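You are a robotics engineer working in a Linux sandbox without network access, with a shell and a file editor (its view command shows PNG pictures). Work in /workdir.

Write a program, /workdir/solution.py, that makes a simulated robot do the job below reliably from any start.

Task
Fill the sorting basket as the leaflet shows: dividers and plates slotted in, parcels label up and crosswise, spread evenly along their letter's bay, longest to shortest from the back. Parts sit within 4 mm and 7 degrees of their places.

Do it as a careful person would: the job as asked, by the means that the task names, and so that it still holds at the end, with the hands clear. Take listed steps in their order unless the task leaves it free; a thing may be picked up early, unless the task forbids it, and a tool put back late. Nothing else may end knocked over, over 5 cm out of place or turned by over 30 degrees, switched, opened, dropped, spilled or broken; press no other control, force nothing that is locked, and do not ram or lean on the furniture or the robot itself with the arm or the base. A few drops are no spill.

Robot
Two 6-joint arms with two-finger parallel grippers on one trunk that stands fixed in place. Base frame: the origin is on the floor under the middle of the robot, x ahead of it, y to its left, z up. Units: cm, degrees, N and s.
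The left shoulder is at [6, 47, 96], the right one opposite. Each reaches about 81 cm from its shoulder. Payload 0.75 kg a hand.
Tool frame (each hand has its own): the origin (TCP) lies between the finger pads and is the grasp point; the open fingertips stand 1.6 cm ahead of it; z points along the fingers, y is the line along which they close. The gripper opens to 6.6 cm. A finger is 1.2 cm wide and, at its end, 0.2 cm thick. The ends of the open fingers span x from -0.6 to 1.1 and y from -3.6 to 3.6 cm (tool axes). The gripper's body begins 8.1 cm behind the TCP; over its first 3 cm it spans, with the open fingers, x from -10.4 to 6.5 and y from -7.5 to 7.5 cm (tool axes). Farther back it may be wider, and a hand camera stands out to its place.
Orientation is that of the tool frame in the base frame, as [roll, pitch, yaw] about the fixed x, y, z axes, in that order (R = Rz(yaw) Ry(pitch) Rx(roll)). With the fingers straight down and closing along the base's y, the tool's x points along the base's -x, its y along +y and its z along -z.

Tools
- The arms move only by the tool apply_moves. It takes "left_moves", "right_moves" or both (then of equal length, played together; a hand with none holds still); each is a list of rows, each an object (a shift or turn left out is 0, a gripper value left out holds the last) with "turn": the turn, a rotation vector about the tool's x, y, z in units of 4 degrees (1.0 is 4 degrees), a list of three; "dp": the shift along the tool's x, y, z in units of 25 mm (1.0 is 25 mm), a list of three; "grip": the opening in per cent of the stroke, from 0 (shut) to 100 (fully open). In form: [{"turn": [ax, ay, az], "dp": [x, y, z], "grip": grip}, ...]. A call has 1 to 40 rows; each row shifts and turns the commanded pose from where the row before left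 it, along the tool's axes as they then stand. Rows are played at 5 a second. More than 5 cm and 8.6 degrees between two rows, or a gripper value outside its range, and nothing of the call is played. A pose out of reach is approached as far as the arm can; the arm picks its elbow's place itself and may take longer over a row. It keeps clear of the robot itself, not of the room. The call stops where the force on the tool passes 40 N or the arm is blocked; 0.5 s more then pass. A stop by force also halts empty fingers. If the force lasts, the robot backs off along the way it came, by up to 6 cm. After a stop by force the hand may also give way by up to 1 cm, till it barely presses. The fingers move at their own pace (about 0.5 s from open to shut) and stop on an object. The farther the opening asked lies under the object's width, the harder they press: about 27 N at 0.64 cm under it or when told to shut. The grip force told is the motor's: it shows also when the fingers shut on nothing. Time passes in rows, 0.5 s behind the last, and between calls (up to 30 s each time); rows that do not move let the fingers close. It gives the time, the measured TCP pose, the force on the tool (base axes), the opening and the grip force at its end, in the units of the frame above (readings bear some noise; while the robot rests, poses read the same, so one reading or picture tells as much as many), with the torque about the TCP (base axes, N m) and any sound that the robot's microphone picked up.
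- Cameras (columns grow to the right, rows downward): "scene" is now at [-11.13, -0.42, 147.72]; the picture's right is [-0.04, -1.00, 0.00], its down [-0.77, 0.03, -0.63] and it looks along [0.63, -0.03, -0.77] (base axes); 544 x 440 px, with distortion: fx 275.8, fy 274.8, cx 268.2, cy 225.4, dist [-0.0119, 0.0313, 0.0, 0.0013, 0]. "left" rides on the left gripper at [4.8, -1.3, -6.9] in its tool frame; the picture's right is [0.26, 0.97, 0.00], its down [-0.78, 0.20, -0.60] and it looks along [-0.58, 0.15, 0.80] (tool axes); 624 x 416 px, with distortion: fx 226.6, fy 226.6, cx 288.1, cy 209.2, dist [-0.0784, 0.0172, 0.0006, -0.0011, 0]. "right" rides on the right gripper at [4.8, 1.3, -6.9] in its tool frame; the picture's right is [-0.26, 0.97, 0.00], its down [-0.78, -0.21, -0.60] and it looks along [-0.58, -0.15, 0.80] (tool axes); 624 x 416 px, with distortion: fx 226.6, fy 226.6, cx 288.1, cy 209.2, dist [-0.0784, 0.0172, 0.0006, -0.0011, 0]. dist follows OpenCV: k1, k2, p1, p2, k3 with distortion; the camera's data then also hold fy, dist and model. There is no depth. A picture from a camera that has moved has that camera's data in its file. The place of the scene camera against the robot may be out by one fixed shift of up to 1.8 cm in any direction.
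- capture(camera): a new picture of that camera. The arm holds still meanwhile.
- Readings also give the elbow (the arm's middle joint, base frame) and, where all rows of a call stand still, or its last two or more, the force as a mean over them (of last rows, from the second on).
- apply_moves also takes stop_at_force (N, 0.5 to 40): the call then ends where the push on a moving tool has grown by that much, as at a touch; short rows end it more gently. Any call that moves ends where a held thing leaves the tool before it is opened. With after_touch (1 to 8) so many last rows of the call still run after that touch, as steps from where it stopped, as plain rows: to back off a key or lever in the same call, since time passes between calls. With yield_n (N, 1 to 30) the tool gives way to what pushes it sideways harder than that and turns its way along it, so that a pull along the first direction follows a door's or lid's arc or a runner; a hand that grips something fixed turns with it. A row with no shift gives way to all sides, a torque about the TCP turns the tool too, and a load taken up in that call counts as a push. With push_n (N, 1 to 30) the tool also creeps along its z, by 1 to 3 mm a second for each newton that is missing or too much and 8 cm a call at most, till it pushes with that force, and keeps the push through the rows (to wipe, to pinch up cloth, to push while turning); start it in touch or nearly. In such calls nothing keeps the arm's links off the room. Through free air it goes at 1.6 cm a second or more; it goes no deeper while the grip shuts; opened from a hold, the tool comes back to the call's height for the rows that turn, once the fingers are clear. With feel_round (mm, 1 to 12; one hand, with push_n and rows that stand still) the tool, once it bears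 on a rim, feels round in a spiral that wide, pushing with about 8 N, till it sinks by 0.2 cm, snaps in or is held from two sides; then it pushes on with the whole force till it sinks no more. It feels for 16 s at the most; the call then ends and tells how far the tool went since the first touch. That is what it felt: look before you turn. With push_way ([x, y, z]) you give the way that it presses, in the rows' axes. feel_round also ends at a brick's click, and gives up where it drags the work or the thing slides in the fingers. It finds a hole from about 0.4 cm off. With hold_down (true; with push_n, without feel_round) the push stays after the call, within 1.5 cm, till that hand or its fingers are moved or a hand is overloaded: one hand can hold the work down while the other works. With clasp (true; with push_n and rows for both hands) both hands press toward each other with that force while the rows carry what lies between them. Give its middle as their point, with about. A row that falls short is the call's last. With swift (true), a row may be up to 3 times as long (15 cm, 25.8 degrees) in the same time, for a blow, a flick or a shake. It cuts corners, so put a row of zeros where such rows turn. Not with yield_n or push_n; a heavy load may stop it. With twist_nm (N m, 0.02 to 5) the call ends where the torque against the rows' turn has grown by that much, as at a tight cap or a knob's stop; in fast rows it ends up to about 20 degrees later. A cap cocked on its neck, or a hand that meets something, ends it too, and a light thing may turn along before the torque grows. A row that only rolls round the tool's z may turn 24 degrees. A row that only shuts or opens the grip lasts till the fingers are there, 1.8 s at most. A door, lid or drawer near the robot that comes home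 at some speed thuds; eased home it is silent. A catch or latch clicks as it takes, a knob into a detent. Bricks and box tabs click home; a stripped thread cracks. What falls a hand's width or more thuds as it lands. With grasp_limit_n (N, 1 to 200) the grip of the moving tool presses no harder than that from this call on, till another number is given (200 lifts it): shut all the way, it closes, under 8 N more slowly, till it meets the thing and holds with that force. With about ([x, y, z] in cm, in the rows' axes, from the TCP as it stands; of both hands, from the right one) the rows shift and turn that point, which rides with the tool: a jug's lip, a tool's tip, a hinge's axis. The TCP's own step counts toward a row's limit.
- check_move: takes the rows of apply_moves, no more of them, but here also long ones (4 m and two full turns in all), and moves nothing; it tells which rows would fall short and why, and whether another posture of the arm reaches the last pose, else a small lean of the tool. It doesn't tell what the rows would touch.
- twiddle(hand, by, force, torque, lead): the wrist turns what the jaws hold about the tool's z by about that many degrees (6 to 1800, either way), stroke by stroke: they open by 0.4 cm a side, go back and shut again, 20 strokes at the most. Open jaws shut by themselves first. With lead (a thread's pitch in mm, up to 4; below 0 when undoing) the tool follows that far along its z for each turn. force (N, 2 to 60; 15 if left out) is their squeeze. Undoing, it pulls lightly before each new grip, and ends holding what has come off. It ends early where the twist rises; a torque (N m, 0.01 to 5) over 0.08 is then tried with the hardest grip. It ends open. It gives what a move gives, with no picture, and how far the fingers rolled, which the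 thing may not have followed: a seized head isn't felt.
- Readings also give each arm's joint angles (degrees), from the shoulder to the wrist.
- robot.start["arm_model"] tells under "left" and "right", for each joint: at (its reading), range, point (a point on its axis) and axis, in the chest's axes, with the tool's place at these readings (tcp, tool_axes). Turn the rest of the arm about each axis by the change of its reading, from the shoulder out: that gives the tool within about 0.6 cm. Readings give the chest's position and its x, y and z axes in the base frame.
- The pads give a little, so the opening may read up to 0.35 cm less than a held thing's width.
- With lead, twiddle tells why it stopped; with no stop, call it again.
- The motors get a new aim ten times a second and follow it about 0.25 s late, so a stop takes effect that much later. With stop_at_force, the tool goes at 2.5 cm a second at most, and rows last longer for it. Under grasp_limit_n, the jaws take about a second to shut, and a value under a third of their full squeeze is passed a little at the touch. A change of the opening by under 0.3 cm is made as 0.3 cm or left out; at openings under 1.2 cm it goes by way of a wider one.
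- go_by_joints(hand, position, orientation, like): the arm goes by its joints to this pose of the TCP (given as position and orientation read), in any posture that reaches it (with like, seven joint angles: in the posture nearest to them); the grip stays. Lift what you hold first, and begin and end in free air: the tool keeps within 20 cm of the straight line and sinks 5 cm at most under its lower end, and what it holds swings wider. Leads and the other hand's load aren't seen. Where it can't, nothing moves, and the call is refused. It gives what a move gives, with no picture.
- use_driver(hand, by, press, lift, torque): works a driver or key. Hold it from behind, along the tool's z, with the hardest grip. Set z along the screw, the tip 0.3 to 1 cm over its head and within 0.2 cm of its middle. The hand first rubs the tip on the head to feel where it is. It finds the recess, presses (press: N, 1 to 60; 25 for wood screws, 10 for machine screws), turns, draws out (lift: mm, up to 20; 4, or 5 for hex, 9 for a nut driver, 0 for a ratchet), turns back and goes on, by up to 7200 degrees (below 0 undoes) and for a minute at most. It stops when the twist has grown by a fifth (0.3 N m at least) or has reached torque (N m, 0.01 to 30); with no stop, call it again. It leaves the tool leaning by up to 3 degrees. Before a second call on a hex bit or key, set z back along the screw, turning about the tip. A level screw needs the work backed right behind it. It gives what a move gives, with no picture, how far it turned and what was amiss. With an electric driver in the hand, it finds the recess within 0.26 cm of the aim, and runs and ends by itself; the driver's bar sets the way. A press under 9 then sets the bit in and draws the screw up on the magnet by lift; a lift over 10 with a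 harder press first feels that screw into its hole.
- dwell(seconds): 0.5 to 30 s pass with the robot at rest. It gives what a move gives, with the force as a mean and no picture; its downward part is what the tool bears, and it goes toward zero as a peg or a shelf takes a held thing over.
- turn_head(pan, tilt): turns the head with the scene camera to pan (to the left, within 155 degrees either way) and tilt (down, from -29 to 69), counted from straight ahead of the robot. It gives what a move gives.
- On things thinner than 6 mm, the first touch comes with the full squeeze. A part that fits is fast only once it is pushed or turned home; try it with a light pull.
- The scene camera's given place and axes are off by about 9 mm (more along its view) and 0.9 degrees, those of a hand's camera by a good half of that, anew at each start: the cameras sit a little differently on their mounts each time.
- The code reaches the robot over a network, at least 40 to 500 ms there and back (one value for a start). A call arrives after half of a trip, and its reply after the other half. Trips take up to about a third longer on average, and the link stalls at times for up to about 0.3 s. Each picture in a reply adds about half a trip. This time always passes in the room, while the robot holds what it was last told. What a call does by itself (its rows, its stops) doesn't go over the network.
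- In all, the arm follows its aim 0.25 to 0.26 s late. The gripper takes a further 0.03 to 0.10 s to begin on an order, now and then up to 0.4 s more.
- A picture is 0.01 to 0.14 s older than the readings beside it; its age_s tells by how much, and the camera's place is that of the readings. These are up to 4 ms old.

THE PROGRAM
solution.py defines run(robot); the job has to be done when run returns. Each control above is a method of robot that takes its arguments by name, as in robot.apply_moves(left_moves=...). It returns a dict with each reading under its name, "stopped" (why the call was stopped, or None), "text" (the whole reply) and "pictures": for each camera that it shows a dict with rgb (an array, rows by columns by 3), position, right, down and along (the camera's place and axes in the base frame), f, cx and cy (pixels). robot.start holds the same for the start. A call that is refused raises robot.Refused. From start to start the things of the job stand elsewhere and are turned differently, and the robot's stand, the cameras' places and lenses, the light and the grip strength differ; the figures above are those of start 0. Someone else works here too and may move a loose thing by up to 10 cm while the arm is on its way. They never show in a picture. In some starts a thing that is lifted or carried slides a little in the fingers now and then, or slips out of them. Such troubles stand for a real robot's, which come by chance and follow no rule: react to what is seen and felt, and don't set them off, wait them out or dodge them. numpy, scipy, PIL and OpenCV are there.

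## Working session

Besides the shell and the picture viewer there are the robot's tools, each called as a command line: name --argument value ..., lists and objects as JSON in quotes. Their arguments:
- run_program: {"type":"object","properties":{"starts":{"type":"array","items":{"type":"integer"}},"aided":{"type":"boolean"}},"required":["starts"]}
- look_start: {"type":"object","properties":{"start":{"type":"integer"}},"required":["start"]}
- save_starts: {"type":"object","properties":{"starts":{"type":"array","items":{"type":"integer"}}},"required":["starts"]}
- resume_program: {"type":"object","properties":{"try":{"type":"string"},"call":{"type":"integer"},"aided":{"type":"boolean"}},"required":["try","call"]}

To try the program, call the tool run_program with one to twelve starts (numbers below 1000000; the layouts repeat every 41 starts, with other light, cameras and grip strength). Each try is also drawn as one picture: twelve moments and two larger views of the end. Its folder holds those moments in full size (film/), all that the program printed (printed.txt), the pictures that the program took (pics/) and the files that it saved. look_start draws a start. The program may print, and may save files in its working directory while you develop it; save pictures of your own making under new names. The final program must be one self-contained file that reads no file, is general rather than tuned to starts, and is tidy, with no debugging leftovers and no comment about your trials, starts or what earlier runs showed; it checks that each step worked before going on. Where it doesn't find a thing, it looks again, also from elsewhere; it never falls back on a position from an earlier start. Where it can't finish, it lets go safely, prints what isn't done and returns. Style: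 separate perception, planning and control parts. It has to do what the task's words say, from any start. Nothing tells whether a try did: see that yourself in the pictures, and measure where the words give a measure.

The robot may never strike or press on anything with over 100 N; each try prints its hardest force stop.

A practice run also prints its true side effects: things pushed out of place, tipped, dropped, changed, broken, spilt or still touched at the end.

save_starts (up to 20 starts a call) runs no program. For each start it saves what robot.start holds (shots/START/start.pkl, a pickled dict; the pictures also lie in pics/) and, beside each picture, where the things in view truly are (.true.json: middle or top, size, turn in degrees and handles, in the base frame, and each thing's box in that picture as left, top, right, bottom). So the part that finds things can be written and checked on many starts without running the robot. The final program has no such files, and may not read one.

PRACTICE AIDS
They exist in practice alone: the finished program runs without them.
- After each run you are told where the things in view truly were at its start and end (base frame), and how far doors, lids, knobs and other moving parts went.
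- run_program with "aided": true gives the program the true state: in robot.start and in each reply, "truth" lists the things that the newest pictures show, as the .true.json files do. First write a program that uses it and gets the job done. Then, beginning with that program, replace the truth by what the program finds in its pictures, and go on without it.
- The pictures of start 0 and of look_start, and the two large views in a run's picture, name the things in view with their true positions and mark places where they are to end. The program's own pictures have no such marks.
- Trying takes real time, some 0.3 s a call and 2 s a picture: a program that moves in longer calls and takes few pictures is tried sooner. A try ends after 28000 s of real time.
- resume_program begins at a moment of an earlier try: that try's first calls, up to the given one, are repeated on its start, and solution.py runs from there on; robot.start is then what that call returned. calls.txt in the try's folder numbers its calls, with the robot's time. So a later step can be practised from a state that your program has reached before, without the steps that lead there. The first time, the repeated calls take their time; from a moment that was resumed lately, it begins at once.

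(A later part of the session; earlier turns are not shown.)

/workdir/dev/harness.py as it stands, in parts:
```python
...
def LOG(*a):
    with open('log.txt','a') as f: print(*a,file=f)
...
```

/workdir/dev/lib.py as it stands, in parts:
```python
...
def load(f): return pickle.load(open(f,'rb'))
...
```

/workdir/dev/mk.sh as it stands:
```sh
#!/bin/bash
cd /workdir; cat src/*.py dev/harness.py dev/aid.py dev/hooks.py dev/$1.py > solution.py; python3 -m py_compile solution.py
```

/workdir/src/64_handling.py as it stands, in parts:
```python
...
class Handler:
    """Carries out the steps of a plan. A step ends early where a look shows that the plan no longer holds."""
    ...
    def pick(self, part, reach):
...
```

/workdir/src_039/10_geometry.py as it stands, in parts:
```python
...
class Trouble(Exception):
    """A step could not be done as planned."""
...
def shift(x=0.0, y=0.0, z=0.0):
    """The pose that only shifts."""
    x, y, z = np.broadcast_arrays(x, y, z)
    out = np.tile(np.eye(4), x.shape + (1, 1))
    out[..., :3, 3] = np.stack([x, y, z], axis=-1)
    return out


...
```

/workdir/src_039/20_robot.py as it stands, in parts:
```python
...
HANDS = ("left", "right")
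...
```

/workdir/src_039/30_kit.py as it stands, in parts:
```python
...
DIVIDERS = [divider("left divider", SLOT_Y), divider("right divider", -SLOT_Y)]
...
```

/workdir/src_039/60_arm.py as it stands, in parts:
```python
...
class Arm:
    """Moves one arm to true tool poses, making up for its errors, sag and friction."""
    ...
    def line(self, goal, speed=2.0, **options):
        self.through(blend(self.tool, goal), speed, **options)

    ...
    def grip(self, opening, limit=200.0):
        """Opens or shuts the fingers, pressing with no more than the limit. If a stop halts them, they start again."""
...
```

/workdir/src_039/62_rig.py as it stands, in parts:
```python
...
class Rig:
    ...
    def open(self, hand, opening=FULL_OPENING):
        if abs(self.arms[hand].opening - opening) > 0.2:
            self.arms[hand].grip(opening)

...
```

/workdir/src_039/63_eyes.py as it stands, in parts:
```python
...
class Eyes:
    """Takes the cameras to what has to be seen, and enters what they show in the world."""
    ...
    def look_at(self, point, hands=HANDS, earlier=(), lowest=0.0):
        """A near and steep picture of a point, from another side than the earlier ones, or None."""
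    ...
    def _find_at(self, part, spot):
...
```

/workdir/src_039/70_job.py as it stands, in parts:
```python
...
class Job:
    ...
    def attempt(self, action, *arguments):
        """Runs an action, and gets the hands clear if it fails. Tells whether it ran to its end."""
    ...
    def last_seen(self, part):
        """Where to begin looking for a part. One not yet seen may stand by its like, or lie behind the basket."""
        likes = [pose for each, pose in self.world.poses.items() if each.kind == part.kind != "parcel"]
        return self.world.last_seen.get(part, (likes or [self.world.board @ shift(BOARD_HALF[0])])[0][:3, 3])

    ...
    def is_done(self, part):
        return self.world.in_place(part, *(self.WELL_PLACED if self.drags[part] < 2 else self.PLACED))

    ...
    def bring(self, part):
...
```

run_program --starts '[42,43,44,46,49,50]' --aided true

```text
start 42: the program ran to its end; ended at 1343 s after 733 calls; force stops 0; side effects: none; picture: runs/040_start42/film.png
truly, at the start (base frame, cm): basket divider middle [45.0, -45.0, 79.7], turned -90.0 degrees; basket divider middle [45.0, -50.2, 79.7], turned -90.0 degrees; blue letter plate middle [50.0, -36.5, 78.5], turned -90.0 degrees; green letter plate middle [59.0, -36.5, 78.5], turned -90.0 degrees; yellow letter plate middle [54.5, -36.5, 78.5], turned -90.0 degrees; thick parcel middle [49.0, 28.5, 77.8], turned -84.0 degrees; flat parcel middle [40.5, -37.0, 76.7], turned -98.0 degrees; roll parcel middle [31.5, 17.5, 77.0], turned -78.0 degrees; tiny parcel middle [58.0, 17.0, 76.7], turned -100.0 degrees; long parcel middle [31.5, 28.5, 77.3], turned -95.0 degrees; short parcel middle [49.2, 17.8, 77.1], turned -86.0 degrees; slim parcel middle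 [40.1, 26.6, 76.8], turned -63.0 degrees; wide parcel middle [31.5, -37.0, 77.1], turned -83.0 degrees; square parcel middle [40.3, 18.5, 77.4], turned -94.0 degrees; stubby parcel middle [58.1, 25.0, 77.2], turned -81.0 degrees; sorting basket middle [46.2, -9.0, 82.2], turned -90.0 degrees
truly, at the end (base frame, cm): basket divider middle [46.2, -3.5, 80.1], turned -90.0 degrees; basket divider middle [46.4, -14.7, 80.1], turned -90.0 degrees; blue letter plate middle [61.4, 2.0, 89.8], turned -90.0 degrees; green letter plate middle [61.3, -9.2, 89.8], turned -91.0 degrees; yellow letter plate middle [61.2, -20.4, 89.8], turned -91.0 degrees; thick parcel middle [54.8, 2.0, 78.2], turned -90.0 degrees; flat parcel middle [47.8, 2.2, 77.1], turned -90.0 degrees; roll parcel middle [41.8, 2.2, 77.4], turned -91.0 degrees; tiny parcel middle [36.6, 2.2, 77.1], turned -90.0 degrees; long parcel middle [54.2, -9.0, 77.7], turned -91.0 degrees; short parcel middle [46.1, -9.0, 77.5], turned -89.0 degrees; slim parcel middle [38.2, -9.0, 77.2], turned -90.0 degrees; wide parcel middle [54.1, -20.2, 77.5], turned -89.0 degrees; square parcel middle [46.1, -20.2, 77.8], turned -89.0 degrees; stubby parcel middle [38.1, -20.1, 77.6], turned -89.0 degrees
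truly, parts that move: right drawer of the table slides from 0 (shut) to 310 (open) mm: 0 at the start, 0 to 0 on the way, 0 at the end; left drawer of the table slides from 0 (shut) to 310 (open) mm: 0 at the start, 0 to 0 on the way, 0 at the end
The basket is filled as the leaflet shows.

start 43: the program ran to its end; ended at 1263 s after 634 calls; force stops 0; side effects: none; picture: runs/040_start43/film.png
truly, at the start (base frame, cm): basket divider middle [45.0, -30.0, 79.7], turned -90.0 degrees; basket divider middle [45.0, -35.2, 79.7], turned -90.0 degrees; blue letter plate middle [50.0, -21.5, 78.5], turned -90.0 degrees; green letter plate middle [59.0, -21.5, 78.5], turned -90.0 degrees; yellow letter plate middle [54.5, -21.5, 78.5], turned -90.0 degrees; thick parcel middle [47.8, 45.1, 77.8], turned 35.0 degrees; flat parcel middle [40.5, -22.0, 76.7], turned -98.0 degrees; roll parcel middle [33.4, 32.7, 77.0], turned -101.0 degrees; tiny parcel middle [56.6, 35.9, 76.7], turned -123.0 degrees; long parcel middle [31.5, 43.5, 77.3], turned -95.0 degrees; short parcel middle [49.2, 32.8, 77.1], turned -86.0 degrees; slim parcel middle [39.5, 42.7, 76.8], turned -89.0 degrees; wide parcel middle [31.5, -22.0, 77.1], turned -83.0 degrees; square parcel middle [40.3, 33.5, 77.4], turned -94.0 degrees; stubby parcel middle [58.2, 44.0, 77.2], turned -75.0 degrees; sorting basket middle [46.2, 6.0, 82.2], turned -90.0 degrees
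truly, at the end (base frame, cm): basket divider middle [46.5, 11.6, 80.1], turned -90.0 degrees; basket divider middle [46.5, 0.4, 80.1], turned -90.0 degrees; blue letter plate middle [61.3, 17.2, 89.8], turned -90.0 degrees; green letter plate middle [61.3, 6.1, 89.8], turned -90.0 degrees; yellow letter plate middle [61.4, -5.1, 89.8], turned -90.0 degrees; thick parcel middle [54.9, 17.2, 78.2], turned -89.0 degrees; flat parcel middle [48.0, 17.1, 77.1], turned -91.0 degrees; roll parcel middle [42.0, 17.0, 77.4], turned -89.0 degrees; tiny parcel middle [36.7, 17.3, 77.1], turned -91.0 degrees; long parcel middle [54.2, 6.0, 77.7], turned -90.0 degrees; short parcel middle [46.2, 6.0, 77.5], turned -90.0 degrees; slim parcel middle [38.2, 6.0, 77.2], turned -90.0 degrees; wide parcel middle [54.3, -5.1, 77.5], turned -90.0 degrees; square parcel middle [46.1, -5.2, 77.8], turned -90.0 degrees; stubby parcel middle [38.2, -5.1, 77.6], turned -92.0 degrees
truly, parts that move: right drawer of the table slides from 0 (shut) to 310 (open) mm: 0 at the start, 0 to 0 on the way, 0 at the end; left drawer of the table slides from 0 (shut) to 310 (open) mm: 0 at the start, 0 to 0 on the way, 0 at the end
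The basket is filled as the leaflet shows.

start 44: the program ran to its end; ended at 1527 s after 815 calls; force stops 0; side effects: none; picture: runs/040_start44/film.png
truly, at the start (base frame, cm): basket divider middle [55.0, -35.0, 79.7], turned -90.0 degrees; basket divider middle [55.0, -40.2, 79.7], turned -90.0 degrees; blue letter plate middle [60.0, -26.5, 78.5], turned -90.0 degrees; green letter plate middle [69.0, -26.5, 78.5], turned -90.0 degrees; yellow letter plate middle [64.5, -26.5, 78.5], turned -90.0 degrees; thick parcel middle [59.4, 39.4, 77.8], turned -18.0 degrees; flat parcel middle [50.5, -27.0, 76.7], turned -98.0 degrees; roll parcel middle [41.5, 27.5, 77.0], turned -78.0 degrees; tiny parcel middle [68.0, 27.0, 76.7], turned -100.0 degrees; long parcel middle [41.5, 38.5, 77.3], turned -95.0 degrees; short parcel middle [60.8, 28.1, 77.1], turned -72.0 degrees; slim parcel middle [50.2, 39.5, 76.8], turned -104.0 degrees; wide parcel middle [41.5, -27.0, 77.1], turned -83.0 degrees; square parcel middle [50.3, 28.5, 77.4], turned -94.0 degrees; stubby parcel middle [68.2, 39.0, 77.2], turned -75.0 degrees; sorting basket middle [56.2, 1.0, 82.2], turned -90.0 degrees
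truly, at the end (base frame, cm): basket divider middle [56.3, 6.6, 80.1], turned -90.0 degrees; basket divider middle [56.3, -4.6, 80.1], turned -90.0 degrees; blue letter plate middle [71.2, 12.2, 89.8], turned -90.0 degrees; green letter plate middle [71.2, 1.0, 89.8], turned -90.0 degrees; yellow letter plate middle [71.3, -10.2, 89.8], turned -90.0 degrees; thick parcel middle [64.8, 12.3, 78.2], turned -89.0 degrees; flat parcel middle [57.8, 12.1, 77.1], turned -90.0 degrees; roll parcel middle [51.9, 12.0, 77.4], turned -90.0 degrees; tiny parcel middle [46.6, 12.2, 77.1], turned -90.0 degrees; long parcel middle [64.0, 1.0, 77.7], turned -90.0 degrees; short parcel middle [56.0, 1.0, 77.5], turned -90.0 degrees; slim parcel middle [48.3, 0.9, 77.2], turned -90.0 degrees; wide parcel middle [64.2, -10.1, 77.5], turned -90.0 degrees; square parcel middle [56.1, -10.2, 77.8], turned -89.0 degrees; stubby parcel middle [48.0, -10.3, 77.6], turned -92.0 degrees
truly, parts that move: right drawer of the table slides from 0 (shut) to 310 (open) mm: 0 at the start, 0 to 0 on the way, 0 at the end; left drawer of the table slides from 0 (shut) to 310 (open) mm: 0 at the start, 0 to 0 on the way, 0 at the end
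The basket is filled as the leaflet shows.

start 46: the program ran to its end; ended at 1726 s after 804 calls; force stops 0; side effects: none; picture: runs/040_start46/film.png
truly, at the start (base frame, cm): basket divider middle [50.0, -40.0, 79.7], turned -90.0 degrees; basket divider middle [50.0, -45.2, 79.7], turned -90.0 degrees; blue letter plate middle [55.0, -31.5, 78.5], turned -90.0 degrees; green letter plate middle [64.0, -31.5, 78.5], turned -90.0 degrees; yellow letter plate middle [59.5, -31.5, 78.5], turned -90.0 degrees; thick parcel middle [52.8, 36.2, 77.8], turned 81.0 degrees; flat parcel middle [45.5, -32.0, 76.7], turned -98.0 degrees; roll parcel middle [37.3, 23.7, 77.0], turned -130.0 degrees; tiny parcel middle [63.0, 22.0, 76.7], turned -100.0 degrees; long parcel middle [36.5, 33.5, 77.3], turned -95.0 degrees; short parcel middle [54.2, 22.8, 77.1], turned -86.0 degrees; slim parcel middle [43.4, 33.9, 76.8], turned 16.0 degrees; wide parcel middle [36.5, -32.0, 77.1], turned -83.0 degrees; square parcel middle [45.3, 23.5, 77.4], turned -94.0 degrees; stubby parcel middle [63.9, 31.1, 77.2], turned -145.0 degrees; sorting basket middle [51.2, -4.0, 82.2], turned -90.0 degrees
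truly, at the end (base frame, cm): basket divider middle [51.2, 1.6, 80.1], turned -90.0 degrees; basket divider middle [51.4, -9.6, 80.1], turned -90.0 degrees; blue letter plate middle [66.2, 7.3, 89.8], turned -90.0 degrees; green letter plate middle [66.2, -3.9, 89.8], turned -90.0 degrees; yellow letter plate middle [66.2, -15.1, 89.8], turned -90.0 degrees; thick parcel middle [59.8, 7.4, 78.2], turned -90.0 degrees; flat parcel middle [52.7, 7.1, 77.1], turned -90.0 degrees; roll parcel middle [46.9, 7.1, 77.4], turned -89.0 degrees; tiny parcel middle [41.7, 7.1, 77.1], turned -89.0 degrees; long parcel middle [59.2, -4.1, 77.7], turned -90.0 degrees; short parcel middle [51.1, -3.9, 77.5], turned -89.0 degrees; slim parcel middle [43.3, -4.1, 77.2], turned -89.0 degrees; wide parcel middle [59.2, -15.0, 77.5], turned -88.0 degrees; square parcel middle [51.1, -15.2, 77.8], turned -88.0 degrees; stubby parcel middle [43.3, -15.4, 77.6], turned -88.0 degrees
truly, parts that move: right drawer of the table slides from 0 (shut) to 310 (open) mm: 0 at the start, 0 to 0 on the way, 0 at the end; left drawer of the table slides from 0 (shut) to 310 (open) mm: 0 at the start, 0 to 0 on the way, 0 at the end
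The basket is filled as the leaflet shows.

start 49: the program ran to its end; ended at 1428 s after 730 calls; force stops 0; side effects: none; picture: runs/040_start49/film.png
truly, at the start (base frame, cm): basket divider middle [45.0, -35.0, 79.7], turned -90.0 degrees; basket divider middle [45.0, -40.2, 79.7], turned -90.0 degrees; blue letter plate middle [50.0, -26.5, 78.5], turned -90.0 degrees; green letter plate middle [59.0, -26.5, 78.5], turned -90.0 degrees; yellow letter plate middle [54.5, -26.5, 78.5], turned -90.0 degrees; thick parcel middle [49.0, 38.5, 77.8], turned -84.0 degrees; flat parcel middle [40.5, -27.0, 76.7], turned -98.0 degrees; roll parcel middle [31.5, 27.5, 77.0], turned -78.0 degrees; tiny parcel middle [56.9, 30.2, 76.7], turned -165.0 degrees; long parcel middle [31.5, 38.5, 77.3], turned -95.0 degrees; short parcel middle [49.2, 27.8, 77.1], turned -86.0 degrees; slim parcel middle [39.9, 36.4, 76.8], turned -107.0 degrees; wide parcel middle [31.5, -27.0, 77.1], turned -83.0 degrees; square parcel middle [40.3, 28.5, 77.4], turned -94.0 degrees; stubby parcel middle [58.2, 39.0, 77.2], turned -75.0 degrees; sorting basket middle [46.2, 1.0, 82.2], turned -90.0 degrees
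truly, at the end (base frame, cm): basket divider middle [46.4, 6.5, 80.1], turned -90.0 degrees; basket divider middle [46.2, -4.7, 80.1], turned -90.0 degrees; blue letter plate middle [61.3, 12.0, 89.8], turned -90.0 degrees; green letter plate middle [61.2, 0.8, 89.8], turned -90.0 degrees; yellow letter plate middle [61.2, -10.4, 89.8], turned -90.0 degrees; thick parcel middle [54.9, 12.0, 78.2], turned -89.0 degrees; flat parcel middle [47.8, 12.2, 77.1], turned -90.0 degrees; roll parcel middle [42.0, 12.0, 77.4], turned -90.0 degrees; tiny parcel middle [36.6, 12.2, 77.1], turned -90.0 degrees; long parcel middle [54.1, 0.8, 77.7], turned -91.0 degrees; short parcel middle [46.0, 0.9, 77.5], turned -90.0 degrees; slim parcel middle [38.3, 0.9, 77.2], turned -91.0 degrees; wide parcel middle [54.1, -10.2, 77.5], turned -90.0 degrees; square parcel middle [45.9, -10.2, 77.8], turned -89.0 degrees; stubby parcel middle [37.9, -10.1, 77.6], turned -91.0 degrees
truly, parts that move: right drawer of the table slides from 0 (shut) to 310 (open) mm: 0 at the start, 0 to 0 on the way, 0 at the end; left drawer of the table slides from 0 (shut) to 310 (open) mm: 0 at the start, 0 to 0 on the way, 0 at the end
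trouble: the fingers missed the flat parcel
The basket is filled as the leaflet shows.

start 50: the program ran to its end; ended at 1651 s after 770 calls; force stops 0; side effects: none; picture: runs/040_start50/film.png
truly, at the start (base frame, cm): basket divider middle [50.0, -30.0, 79.7], turned -90.0 degrees; basket divider middle [50.0, -35.2, 79.7], turned -90.0 degrees; blue letter plate middle [55.0, -21.5, 78.5], turned -90.0 degrees; green letter plate middle [64.0, -21.5, 78.5], turned -90.0 degrees; yellow letter plate middle [59.5, -21.5, 78.5], turned -90.0 degrees; thick parcel middle [54.0, 43.5, 77.8], turned -84.0 degrees; flat parcel middle [45.5, -22.0, 76.7], turned -98.0 degrees; roll parcel middle [36.5, 32.5, 77.0], turned -78.0 degrees; tiny parcel middle [59.7, 34.6, 76.7], turned 94.0 degrees; long parcel middle [36.5, 43.5, 77.3], turned -95.0 degrees; short parcel middle [54.2, 32.8, 77.1], turned -86.0 degrees; slim parcel middle [44.8, 47.9, 76.8], turned 42.0 degrees; wide parcel middle [36.5, -22.0, 77.1], turned -83.0 degrees; square parcel middle [45.3, 33.5, 77.4], turned -94.0 degrees; stubby parcel middle [66.1, 32.7, 77.2], turned 89.0 degrees; sorting basket middle [51.2, 6.0, 82.2], turned -90.0 degrees
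truly, at the end (base frame, cm): basket divider middle [51.2, 11.5, 80.1], turned -90.0 degrees; basket divider middle [51.1, 0.4, 80.1], turned -90.0 degrees; blue letter plate middle [66.4, 17.1, 89.9], turned -90.0 degrees; green letter plate middle [66.3, 5.9, 89.8], turned -90.0 degrees; yellow letter plate middle [66.2, -5.3, 89.8], turned -90.0 degrees; thick parcel middle [59.8, 17.1, 78.2], turned -90.0 degrees; flat parcel middle [52.9, 17.1, 77.1], turned -89.0 degrees; roll parcel middle [46.9, 17.0, 77.4], turned -90.0 degrees; tiny parcel middle [41.8, 17.0, 77.1], turned -90.0 degrees; long parcel middle [59.1, 5.9, 77.7], turned -90.0 degrees; short parcel middle [51.2, 5.9, 77.5], turned -90.0 degrees; slim parcel middle [43.4, 6.0, 77.2], turned -90.0 degrees; wide parcel middle [59.2, -5.4, 77.5], turned -90.0 degrees; square parcel middle [51.0, -5.3, 77.8], turned -89.0 degrees; stubby parcel middle [43.0, -5.2, 77.6], turned -91.0 degrees
truly, parts that move: right drawer of the table slides from 0 (shut) to 310 (open) mm: 0 at the start, 0 to 0 on the way, 0 at the end; left drawer of the table slides from 0 (shut) to 310 (open) mm: 0 at the start, 0 to 0 on the way, 0 at the end
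The basket is filled as the leaflet shows.
```

```bash
cd /workdir; grep -l -E 'slipped' runs/*/log.txt; grep -h -B6 -A8 'slipped' runs/029_start86/log.txt runs/01[689]_start{0,10}/log.txt 2>/dev/null | cut -c1-200 | head -70
```

```text
(no output)
```

```bash
cd /workdir && grep -B8 -A12 'missed' runs/040_start49/log.txt | cut -c1-180
```

```text
  v80 RESULT thick parcel +0 [-0.21 -0.02 -0.    3.35] truth-est [-0.04  0.01  0.  ] yaw 0 tilt 0 (est tilt 0)
 drag left axis y pad [0.  0.  0.4] lean 0 tip 19 at [49.16 10.47 78.2 ]
  v81 confirm moved 0.07 0 truth-est [ 0.03 -0.02  0.01] yaw 0 tilt 0 (est tilt 0)
  v82 RESULT thick parcel +0 [ 0.05  0.04 -0.01  0.2 ] truth-est [ 0.08 -0.05  0.01] yaw 0 tilt 0 (est tilt 0)
flat parcel t=695 real 801 call 348 v83
 pick right axis y pad [-2.1  0.  -0.4] lean 0 tip 0 at [ 40.25 -26.71  76.76]
  v83 confirm moved 0.16 0 truth-est [-0.03 -0.03 -0.06] yaw -179 tilt 180 (est tilt 180)
  MISS 4.1 0.0
  EXC Trouble('the fingers missed the flat parcel')
  TROUBLE t=722 real 816 call 359 v84 NoneType: None

  RELOCATE t=723 real 817 call 360 v84
  SEARCH flat parcel [ 40.12 -26.79  76.76] t=734 real 823 call 364 v86
  SEARCHED [  43.9   -34.63   76.75 -136.16 -117.72   -0.01] truth-est [-0.12 -0.09 -0.05] yaw -180 tilt 180 (est tilt 180) t=751 real 834 call 371 v89
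 pick right axis y pad [-1.4  0.  -0.4] lean 0 tip 0 at [ 43.9  -34.63  76.75]
  v89 confirm moved 0.09 0 truth-est [-0.07 -0.16 -0.05] yaw -179 tilt 180 (est tilt 180)
 pass handover to left at [ 40.35   0.   101.  ]
  v90 grip unseen truth-est [-0.15 -0.06  0.06] yaw -180 tilt 90 (est tilt 90)
  v91 offer moved 0.16 180 truth-est [-0.04  0.06  0.05] yaw 0 tilt 90 (est tilt 90)
 pass handover to left at [ 33.35   0.   107.  ]
  v92 grip unseen truth-est [-0.23 -0.05  0.04] yaw 0 tilt 64 (est tilt 64)
```

```bash
cd /workdir && cat > dev/e18.py <<'E'
def arm_drops(J,S,heights):
    rig=J.rig;pick=Handler.pick
    def dropping(self,part,reach):
        if not heights.get(part): return pick(self,part,reach)
        pick_draw=Arm.draw_up
        def draw(arm,h):
            Arm.draw_up=pick_draw;start=arm.tool;H=heights[part].pop(0);ok=pick_draw(arm,min(h,H))
            if H>h+.5: arm.line(shift(-.17*max(H-8,0),0,H)@start,1.5)
            arm.grip(arm.opening+.4);LOG('  DROPPED',part.name,'%.1f'%H)
            arm.line(shift(z=max(13-H,1))@arm.tool,1.5)
            raise Trouble('dropped on purpose')
        Arm.draw_up=draw
        try: return pick(self,part,reach)
        finally: Arm.draw_up=pick_draw
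    Handler.pick=dropping
def seed_of(S): return int(abs(S.start['left_position'][0])*1000+abs(S.start['right_position'][1])*77)
def experiment(J,S):
    LIMIT[0]=1500;rng=np.random.default_rng(seed_of(S)+2)
    any(J.attempt(J.prepare) for _ in range(3));w=J.world
    J.attempt(J.bring_basket_near,DIVIDERS)
    def search(s,part,near): return s._find_at(part,near) or s._find_at(part,near+[0,-5,0])
    Eyes.search=search
    arm_drops(J,S,{p:[rng.uniform(4,13)] for p in DIVIDERS})
    for p in DIVIDERS:
        for _ in range(3):
            if p in w.poses: J.attempt(J.step,p)
        S.tag='fallen';near=w.last_seen[p]
        for dx in (0,-7,7):
            vs=[]
            for k in range(2):
                v=J.eyes.look_at(np.r_[near[0]+dx,near[1],79.],earlier=vs)
                if v: vs.append(v)
        print([t for t in S.last.get('truth',[]) if 'divider' in t['name']])
        J.bring(p);print(p.name,J.is_done(p))
        if not J.is_done(p): break
    J.attempt(J.rig.park,*HANDS)
E
dev/mk.sh e18; python3 - <<'E'
import pickle,glob
r=pickle.load(open(sorted(glob.glob('/workdir/runs/038_start5/v*.pkl'))[-3],'rb'));print(r.keys());T=r['truth'];print([t for t in (T.values() if isinstance(T,dict) else T) if 'divider' in t['name']])
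E
```

```text
dict_keys(['pic', 'cam', 'truth', 'tag', 'call', 'opening', 'tools', 'errors', 'told_mount', 'basket', 'home', 'poses', 'stands', 'tints', 'held'])
[{'name': 'basket divider', 'centre': [41.1, 3.3, 80.1], 'size': [0.4, 27.2, 7.8], 'yaw': -90.0, 'tilt': 0, 'foot_top_z': [76.2, 84.0]}, {'name': 'basket divider', 'centre': [47.0, -45.3, 77.6], 'size': [0.4, 27.2, 7.8], 'yaw': -175.0, 'tilt': 90, 'foot_top_z': [77.4, 77.8]}]
```

run_program --starts '[1,2,6,8,11,14]' --aided true

```text
start 1: the program ran to its end; ended at 379 s after 146 calls; force stops 0; side effects: none; picture: runs/041_start1/film.png
truly, at the start (base frame, cm): basket divider middle [45.0, -45.0, 79.7], turned -90.0 degrees; basket divider middle [45.0, -50.2, 79.7], turned -90.0 degrees; blue letter plate middle [50.0, -36.5, 78.5], turned -90.0 degrees; green letter plate middle [59.0, -36.5, 78.5], turned -90.0 degrees; yellow letter plate middle [54.5, -36.5, 78.5], turned -90.0 degrees; thick parcel middle [49.0, 28.5, 77.8], turned -84.0 degrees; flat parcel middle [40.5, -37.0, 76.7], turned -98.0 degrees; roll parcel middle [31.5, 17.5, 77.0], turned -78.0 degrees; tiny parcel middle [58.0, 17.0, 76.7], turned -100.0 degrees; long parcel middle [31.5, 28.5, 77.3], turned -95.0 degrees; short parcel middle [49.2, 17.8, 77.1], turned -86.0 degrees; slim parcel middle [40.1, 26.6, 76.8], turned -63.0 degrees; wide parcel middle [31.5, -37.0, 77.1], turned -83.0 degrees; square parcel middle [40.3, 18.5, 77.4], turned -94.0 degrees; stubby parcel middle [58.1, 25.0, 77.2], turned -81.0 degrees; sorting basket middle [46.2, -9.0, 82.2], turned -90.0 degrees
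truly, at the end (base frame, cm): basket divider middle [45.1, -41.5, 78.4], turned -90.0 degrees; basket divider middle [45.0, -50.2, 79.7], turned -90.0 degrees; blue letter plate middle [50.0, -34.8, 79.3], turned -90.0 degrees; green letter plate middle [59.0, -36.5, 78.5], turned -90.0 degrees; yellow letter plate middle [54.5, -34.8, 79.3], turned -90.0 degrees; thick parcel middle [49.0, 28.5, 77.8], turned -84.0 degrees; flat parcel middle [40.5, -37.0, 76.7], turned -98.0 degrees; roll parcel middle [31.5, 17.5, 77.0], turned -78.0 degrees; tiny parcel middle [58.0, 17.0, 76.7], turned -100.0 degrees; long parcel middle [31.5, 28.5, 77.3], turned -95.0 degrees; short parcel middle [49.2, 17.8, 77.1], turned -86.0 degrees; slim parcel middle [40.1, 26.6, 76.8], turned -64.0 degrees; wide parcel middle [31.5, -37.0, 77.1], turned -83.0 degrees; square parcel middle [40.3, 18.5, 77.4], turned -94.0 degrees; stubby parcel middle [58.1, 25.0, 77.2], turned -81.0 degrees; right drawer of the table middle [44.8, -39.0, 65.5], slid to 0.0 (shut 0.0, open 31.0)
truly, parts that move: right drawer of the table slides from 0 (shut) to 310 (open) mm: 0 at the start, 0 to 0 on the way, 0 at the end; left drawer of the table slides from 0 (shut) to 310 (open) mm: 0 at the start, 0 to 0 on the way, 0 at the end
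trouble: dropped on purpose
[{'name': 'basket divider', 'centre': [45.1, -41.5, 78.4], 'size': [0.4, 27.2, 7.8], 'yaw': -90.0, 'tilt': 75, 'foot_top_z': [77.2, 79.6]}, {'name': 'basket divider', 'centre': [45.0, -50.2, 79.7], 'size': [0.4, 27.2, 7.8], 'yaw': -90.0, 'tilt': 0, 'foot_top_z': [75.8, 83.6]}]
no way to bring the left divider to its place
left divider False

start 2: the program ran to its end; ended at 372 s after 153 calls; force stops 0; side effects: none; picture: runs/041_start2/film.png
truly, at the start (base frame, cm): basket divider middle [45.0, -30.0, 79.7], turned -90.0 degrees; basket divider middle [45.0, -35.2, 79.7], turned -90.0 degrees; blue letter plate middle [50.0, -21.5, 78.5], turned -90.0 degrees; green letter plate middle [59.0, -21.5, 78.5], turned -90.0 degrees; yellow letter plate middle [54.5, -21.5, 78.5], turned -90.0 degrees; thick parcel middle [47.8, 45.1, 77.8], turned 35.0 degrees; flat parcel middle [40.5, -22.0, 76.7], turned -98.0 degrees; roll parcel middle [33.4, 32.7, 77.0], turned -101.0 degrees; tiny parcel middle [56.6, 35.9, 76.7], turned -123.0 degrees; long parcel middle [31.5, 43.5, 77.3], turned -95.0 degrees; short parcel middle [49.2, 32.8, 77.1], turned -86.0 degrees; slim parcel middle [39.5, 42.7, 76.8], turned -89.0 degrees; wide parcel middle [31.5, -22.0, 77.1], turned -83.0 degrees; square parcel middle [40.3, 33.5, 77.4], turned -94.0 degrees; stubby parcel middle [58.2, 44.0, 77.2], turned -75.0 degrees; sorting basket middle [46.2, 6.0, 82.2], turned -90.0 degrees
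truly, at the end (base frame, cm): basket divider middle [43.5, -32.6, 79.9], turned -90.0 degrees; basket divider middle [45.0, -35.5, 79.7], turned -90.0 degrees; blue letter plate middle [50.0, -21.5, 78.5], turned -90.0 degrees; green letter plate middle [59.0, -21.5, 78.5], turned -90.0 degrees; yellow letter plate middle [54.5, -21.5, 78.5], turned -90.0 degrees; thick parcel middle [47.8, 45.1, 77.8], turned 35.0 degrees; flat parcel middle [40.5, -22.0, 76.7], turned -98.0 degrees; roll parcel middle [33.4, 32.7, 77.0], turned -101.0 degrees; tiny parcel middle [56.6, 35.9, 76.7], turned -123.0 degrees; long parcel middle [31.5, 43.5, 77.3], turned -95.0 degrees; short parcel middle [49.2, 32.8, 77.1], turned -86.0 degrees; slim parcel middle [39.5, 42.7, 76.8], turned -89.0 degrees; wide parcel middle [31.5, -22.0, 77.1], turned -83.0 degrees; square parcel middle [40.3, 33.5, 77.4], turned -94.0 degrees; stubby parcel middle [58.2, 44.0, 77.2], turned -75.0 degrees
truly, parts that move: right drawer of the table slides from 0 (shut) to 310 (open) mm: 0 at the start, 0 to 0 on the way, 0 at the end; left drawer of the table slides from 0 (shut) to 310 (open) mm: 0 at the start, 0 to 0 on the way, 0 at the end
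trouble: dropped on purpose
[{'name': 'basket divider', 'centre': [43.5, -32.6, 79.9], 'size': [0.4, 27.2, 7.8], 'yaw': -90.0, 'tilt': 45, 'foot_top_z': [77.0, 82.8]}, {'name': 'basket divider', 'centre': [45.0, -35.5, 79.7], 'size': [0.4, 27.2, 7.8], 'yaw': -90.0, 'tilt': 5, 'foot_top_z': [75.8, 83.6]}]
no way to bring the left divider to its place
left divider False

start 6: the program ran to its end; ended at 554 s after 241 calls; force stops 0; side effects: none; picture: runs/041_start6/film.png
truly, at the start (base frame, cm): basket divider middle [50.0, -40.0, 79.7], turned -90.0 degrees; basket divider middle [50.0, -45.2, 79.7], turned -90.0 degrees; blue letter plate middle [55.0, -31.5, 78.5], turned -90.0 degrees; green letter plate middle [64.0, -31.5, 78.5], turned -90.0 degrees; yellow letter plate middle [59.5, -31.5, 78.5], turned -90.0 degrees; thick parcel middle [53.1, 35.7, 77.8], turned -73.0 degrees; flat parcel middle [45.5, -32.0, 76.7], turned -98.0 degrees; roll parcel middle [36.5, 22.5, 77.0], turned -78.0 degrees; tiny parcel middle [63.0, 22.0, 76.7], turned -100.0 degrees; long parcel middle [36.5, 33.5, 77.3], turned -95.0 degrees; short parcel middle [54.8, 24.2, 77.1], turned -72.0 degrees; slim parcel middle [45.7, 33.0, 76.8], turned 69.0 degrees; wide parcel middle [36.5, -32.0, 77.1], turned -83.0 degrees; square parcel middle [45.3, 23.5, 77.4], turned -94.0 degrees; stubby parcel middle [63.2, 34.0, 77.2], turned -75.0 degrees; sorting basket middle [51.2, -4.0, 82.2], turned -90.0 degrees
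truly, at the end (base frame, cm): basket divider middle [40.6, 2.8, 80.1], turned -90.0 degrees; basket divider middle [40.6, -8.4, 80.1], turned -90.0 degrees; blue letter plate middle [55.0, -31.5, 78.5], turned -90.0 degrees; green letter plate middle [64.0, -31.5, 78.5], turned -90.0 degrees; yellow letter plate middle [59.5, -31.5, 78.5], turned -90.0 degrees; thick parcel middle [53.1, 35.7, 77.8], turned -73.0 degrees; flat parcel middle [45.5, -32.0, 76.7], turned -98.0 degrees; roll parcel middle [36.5, 22.5, 77.0], turned -78.0 degrees; tiny parcel middle [63.0, 22.0, 76.7], turned -100.0 degrees; long parcel middle [36.5, 33.5, 77.3], turned -95.0 degrees; short parcel middle [54.8, 24.2, 77.1], turned -72.0 degrees; slim parcel middle [45.7, 33.0, 76.8], turned 69.0 degrees; wide parcel middle [36.5, -32.0, 77.1], turned -83.0 degrees; square parcel middle [45.3, 23.5, 77.4], turned -94.0 degrees; stubby parcel middle [63.2, 34.0, 77.2], turned -75.0 degrees
truly, parts that move: right drawer of the table slides from 0 (shut) to 310 (open) mm: 0 at the start, 0 to 0 on the way, 0 at the end; left drawer of the table slides from 0 (shut) to 310 (open) mm: 0 at the start, 0 to 0 on the way, 0 at the end
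trouble: dropped on purpose
[{'name': 'basket divider', 'centre': [49.0, -40.0, 79.7], 'size': [0.4, 27.2, 7.8], 'yaw': -90.0, 'tilt': 0, 'foot_top_z': [75.8, 83.6]}, {'name': 'basket divider', 'centre': [50.0, -45.2, 79.7], 'size': [0.4, 27.2, 7.8], 'yaw': -90.0, 'tilt': 0, 'foot_top_z': [75.8, 83.6]}]
left divider True
trouble: dropped on purpose
[{'name': 'basket divider', 'centre': [40.6, 2.8, 80.1], 'size': [0.4, 27.2, 7.8], 'yaw': -90.0, 'tilt': 0, 'foot_top_z': [76.2, 84.0]}, {'name': 'basket divider', 'centre': [49.9, -45.2, 79.7], 'size': [0.4, 27.2, 7.8], 'yaw': -90.0, 'tilt': 0, 'foot_top_z': [75.8, 83.6]}]
right divider True

start 8: the program ran to its end; ended at 592 s after 248 calls; force stops 0; side effects: none; picture: runs/041_start8/film.png
truly, at the start (base frame, cm): basket divider middle [45.0, -35.0, 79.7], turned -90.0 degrees; basket divider middle [45.0, -40.2, 79.7], turned -90.0 degrees; blue letter plate middle [50.0, -26.5, 78.5], turned -90.0 degrees; green letter plate middle [59.0, -26.5, 78.5], turned -90.0 degrees; yellow letter plate middle [54.5, -26.5, 78.5], turned -90.0 degrees; thick parcel middle [49.0, 38.5, 77.8], turned -84.0 degrees; flat parcel middle [40.5, -27.0, 76.7], turned -98.0 degrees; roll parcel middle [31.5, 27.5, 77.0], turned -78.0 degrees; tiny parcel middle [56.9, 30.2, 76.7], turned -165.0 degrees; long parcel middle [31.5, 38.5, 77.3], turned -95.0 degrees; short parcel middle [49.2, 27.8, 77.1], turned -86.0 degrees; slim parcel middle [39.9, 36.4, 76.8], turned -107.0 degrees; wide parcel middle [31.5, -27.0, 77.1], turned -83.0 degrees; square parcel middle [40.3, 28.5, 77.4], turned -94.0 degrees; stubby parcel middle [58.2, 39.0, 77.2], turned -75.0 degrees; sorting basket middle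 [46.2, 1.0, 82.2], turned -90.0 degrees
truly, at the end (base frame, cm): basket divider middle [40.2, 4.5, 80.1], turned -90.0 degrees; basket divider middle [40.4, -6.7, 80.1], turned -90.0 degrees; blue letter plate middle [50.0, -26.5, 78.5], turned -90.0 degrees; green letter plate middle [59.0, -26.5, 78.5], turned -90.0 degrees; yellow letter plate middle [54.5, -26.5, 78.5], turned -90.0 degrees; thick parcel middle [49.0, 38.5, 77.8], turned -84.0 degrees; flat parcel middle [40.5, -27.0, 76.7], turned -98.0 degrees; roll parcel middle [31.5, 27.5, 77.0], turned -78.0 degrees; tiny parcel middle [56.9, 30.2, 76.7], turned -165.0 degrees; long parcel middle [31.5, 38.5, 77.3], turned -95.0 degrees; short parcel middle [49.2, 27.8, 77.1], turned -86.0 degrees; slim parcel middle [39.9, 36.4, 76.8], turned -107.0 degrees; wide parcel middle [31.5, -27.0, 77.1], turned -83.0 degrees; square parcel middle [40.3, 28.5, 77.4], turned -94.0 degrees; stubby parcel middle [58.2, 39.0, 77.2], turned -75.0 degrees
truly, parts that move: right drawer of the table slides from 0 (shut) to 310 (open) mm: 0 at the start, 0 to 0 on the way, 0 at the end; left drawer of the table slides from 0 (shut) to 310 (open) mm: 0 at the start, 0 to 0 on the way, 0 at the end
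trouble: dropped on purpose
[{'name': 'basket divider', 'centre': [44.6, -35.0, 79.7], 'size': [0.4, 27.2, 7.8], 'yaw': -90.0, 'tilt': 0, 'foot_top_z': [75.8, 83.6]}, {'name': 'basket divider', 'centre': [45.0, -40.2, 79.7], 'size': [0.4, 27.2, 7.8], 'yaw': -90.0, 'tilt': 0, 'foot_top_z': [75.8, 83.6]}]
left divider True
trouble: dropped on purpose
[{'name': 'basket divider', 'centre': [40.2, 4.5, 80.1], 'size': [0.4, 27.2, 7.8], 'yaw': -90.0, 'tilt': 0, 'foot_top_z': [76.2, 84.0]}, {'name': 'basket divider', 'centre': [44.6, -40.2, 79.7], 'size': [0.4, 27.2, 7.8], 'yaw': -90.0, 'tilt': 0, 'foot_top_z': [75.8, 83.6]}]
right divider True

start 11: the program ran to its end; ended at 583 s after 247 calls; force stops 0; side effects: none; picture: runs/041_start11/film.png
truly, at the start (base frame, cm): basket divider middle [45.0, -40.0, 79.7], turned -90.0 degrees; basket divider middle [45.0, -45.2, 79.7], turned -90.0 degrees; blue letter plate middle [50.0, -31.5, 78.5], turned -90.0 degrees; green letter plate middle [59.0, -31.5, 78.5], turned -90.0 degrees; yellow letter plate middle [54.5, -31.5, 78.5], turned -90.0 degrees; thick parcel middle [50.9, 37.1, 77.8], turned 78.0 degrees; flat parcel middle [40.5, -32.0, 76.7], turned -98.0 degrees; roll parcel middle [33.3, 21.2, 77.0], turned -112.0 degrees; tiny parcel middle [54.7, 22.4, 76.7], turned -94.0 degrees; long parcel middle [31.5, 33.5, 77.3], turned -95.0 degrees; short parcel middle [49.7, 27.0, 77.1], turned -90.0 degrees; slim parcel middle [41.3, 32.6, 76.8], turned -60.0 degrees; wide parcel middle [31.5, -32.0, 77.1], turned -83.0 degrees; square parcel middle [40.3, 23.5, 77.4], turned -94.0 degrees; stubby parcel middle [58.2, 34.0, 77.2], turned -75.0 degrees; sorting basket middle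 [46.2, -4.0, 82.2], turned -90.0 degrees
truly, at the end (base frame, cm): basket divider middle [40.2, 2.7, 80.1], turned -90.0 degrees; basket divider middle [40.2, -8.6, 80.1], turned -90.0 degrees; blue letter plate middle [50.0, -31.5, 78.5], turned -90.0 degrees; green letter plate middle [59.0, -31.5, 78.5], turned -90.0 degrees; yellow letter plate middle [54.5, -31.5, 78.5], turned -90.0 degrees; thick parcel middle [50.9, 37.1, 77.8], turned 78.0 degrees; flat parcel middle [40.5, -32.0, 76.7], turned -98.0 degrees; roll parcel middle [33.3, 21.2, 77.0], turned -112.0 degrees; tiny parcel middle [54.7, 22.4, 76.7], turned -94.0 degrees; long parcel middle [31.5, 33.5, 77.3], turned -95.0 degrees; short parcel middle [49.7, 27.0, 77.1], turned -90.0 degrees; slim parcel middle [41.3, 32.6, 76.8], turned -61.0 degrees; wide parcel middle [31.5, -32.0, 77.1], turned -83.0 degrees; square parcel middle [40.3, 23.5, 77.4], turned -94.0 degrees; stubby parcel middle [58.2, 34.0, 77.2], turned -75.0 degrees
truly, parts that move: right drawer of the table slides from 0 (shut) to 310 (open) mm: 0 at the start, 0 to 0 on the way, 0 at the end; left drawer of the table slides from 0 (shut) to 310 (open) mm: 0 at the start, 0 to 0 on the way, 0 at the end
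trouble: dropped on purpose
[{'name': 'basket divider', 'centre': [45.0, -40.0, 79.7], 'size': [0.4, 27.2, 7.8], 'yaw': -90.0, 'tilt': 0, 'foot_top_z': [75.8, 83.6]}, {'name': 'basket divider', 'centre': [45.0, -45.2, 79.7], 'size': [0.4, 27.2, 7.8], 'yaw': -90.0, 'tilt': 0, 'foot_top_z': [75.8, 83.6]}]
left divider True
trouble: dropped on purpose
[{'name': 'basket divider', 'centre': [40.3, 2.7, 80.1], 'size': [0.4, 27.2, 7.8], 'yaw': -90.0, 'tilt': 0, 'foot_top_z': [76.2, 84.0]}, {'name': 'basket divider', 'centre': [43.4, -44.9, 80.6], 'size': [0.4, 27.2, 7.8], 'yaw': -87.0, 'tilt': 5, 'foot_top_z': [75.7, 85.6]}]
right divider True

start 14: the program ran to its end; ended at 524 s after 244 calls; force stops 0; side effects: none; picture: runs/041_start14/film.png
truly, at the start (base frame, cm): basket divider middle [50.0, -35.0, 79.7], turned -90.0 degrees; basket divider middle [50.0, -40.2, 79.7], turned -90.0 degrees; blue letter plate middle [55.0, -26.5, 78.5], turned -90.0 degrees; green letter plate middle [64.0, -26.5, 78.5], turned -90.0 degrees; yellow letter plate middle [59.5, -26.5, 78.5], turned -90.0 degrees; thick parcel middle [54.0, 38.5, 77.8], turned -84.0 degrees; flat parcel middle [45.5, -27.0, 76.7], turned -98.0 degrees; roll parcel middle [36.5, 27.5, 77.0], turned -78.0 degrees; tiny parcel middle [63.0, 27.0, 76.7], turned -100.0 degrees; long parcel middle [36.5, 38.5, 77.3], turned -95.0 degrees; short parcel middle [54.2, 27.8, 77.1], turned -86.0 degrees; slim parcel middle [45.2, 39.5, 76.8], turned -104.0 degrees; wide parcel middle [36.5, -27.0, 77.1], turned -83.0 degrees; square parcel middle [45.3, 28.5, 77.4], turned -94.0 degrees; stubby parcel middle [65.6, 35.5, 77.2], turned 95.0 degrees; sorting basket middle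 [51.2, 1.0, 82.2], turned -90.0 degrees
truly, at the end (base frame, cm): basket divider middle [40.4, 4.6, 80.1], turned -90.0 degrees; basket divider middle [40.5, -6.6, 80.1], turned -90.0 degrees; blue letter plate middle [55.0, -26.5, 78.5], turned -90.0 degrees; green letter plate middle [64.0, -26.5, 78.5], turned -90.0 degrees; yellow letter plate middle [59.5, -26.5, 78.5], turned -90.0 degrees; thick parcel middle [54.0, 38.5, 77.8], turned -84.0 degrees; flat parcel middle [45.5, -27.0, 76.7], turned -98.0 degrees; roll parcel middle [36.5, 27.5, 77.0], turned -78.0 degrees; tiny parcel middle [63.0, 27.0, 76.7], turned -100.0 degrees; long parcel middle [36.5, 38.5, 77.3], turned -95.0 degrees; short parcel middle [54.2, 27.8, 77.1], turned -86.0 degrees; slim parcel middle [45.2, 39.5, 76.8], turned -104.0 degrees; wide parcel middle [36.5, -27.0, 77.1], turned -83.0 degrees; square parcel middle [45.3, 28.5, 77.4], turned -94.0 degrees; stubby parcel middle [65.6, 35.5, 77.2], turned 95.0 degrees
truly, parts that move: right drawer of the table slides from 0 (shut) to 310 (open) mm: 0 at the start, 0 to 0 on the way, 0 at the end; left drawer of the table slides from 0 (shut) to 310 (open) mm: 0 at the start, 0 to 0 on the way, 0 at the end
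trouble: dropped on purpose
[{'name': 'basket divider', 'centre': [50.0, -35.0, 79.7], 'size': [0.4, 27.2, 7.8], 'yaw': -90.0, 'tilt': 0, 'foot_top_z': [75.8, 83.6]}, {'name': 'basket divider', 'centre': [50.0, -40.2, 79.7], 'size': [0.4, 27.2, 7.8], 'yaw': -90.0, 'tilt': 0, 'foot_top_z': [75.8, 83.6]}]
left divider True
trouble: dropped on purpose
[{'name': 'basket divider', 'centre': [40.4, 4.6, 80.1], 'size': [0.4, 27.2, 7.8], 'yaw': -90.0, 'tilt': 0, 'foot_top_z': [76.2, 84.0]}, {'name': 'basket divider', 'centre': [50.0, -40.2, 79.7], 'size': [0.4, 27.2, 7.8], 'yaw': -90.0, 'tilt': 0, 'foot_top_z': [75.8, 83.6]}]
right divider True
```

```bash
cd /workdir
dev/mk.sh e10; df -h /workdir | tail -1; du -sh runs
```

```text
/dev/vda        252G   24G   58G  30% /
22G	runs
```

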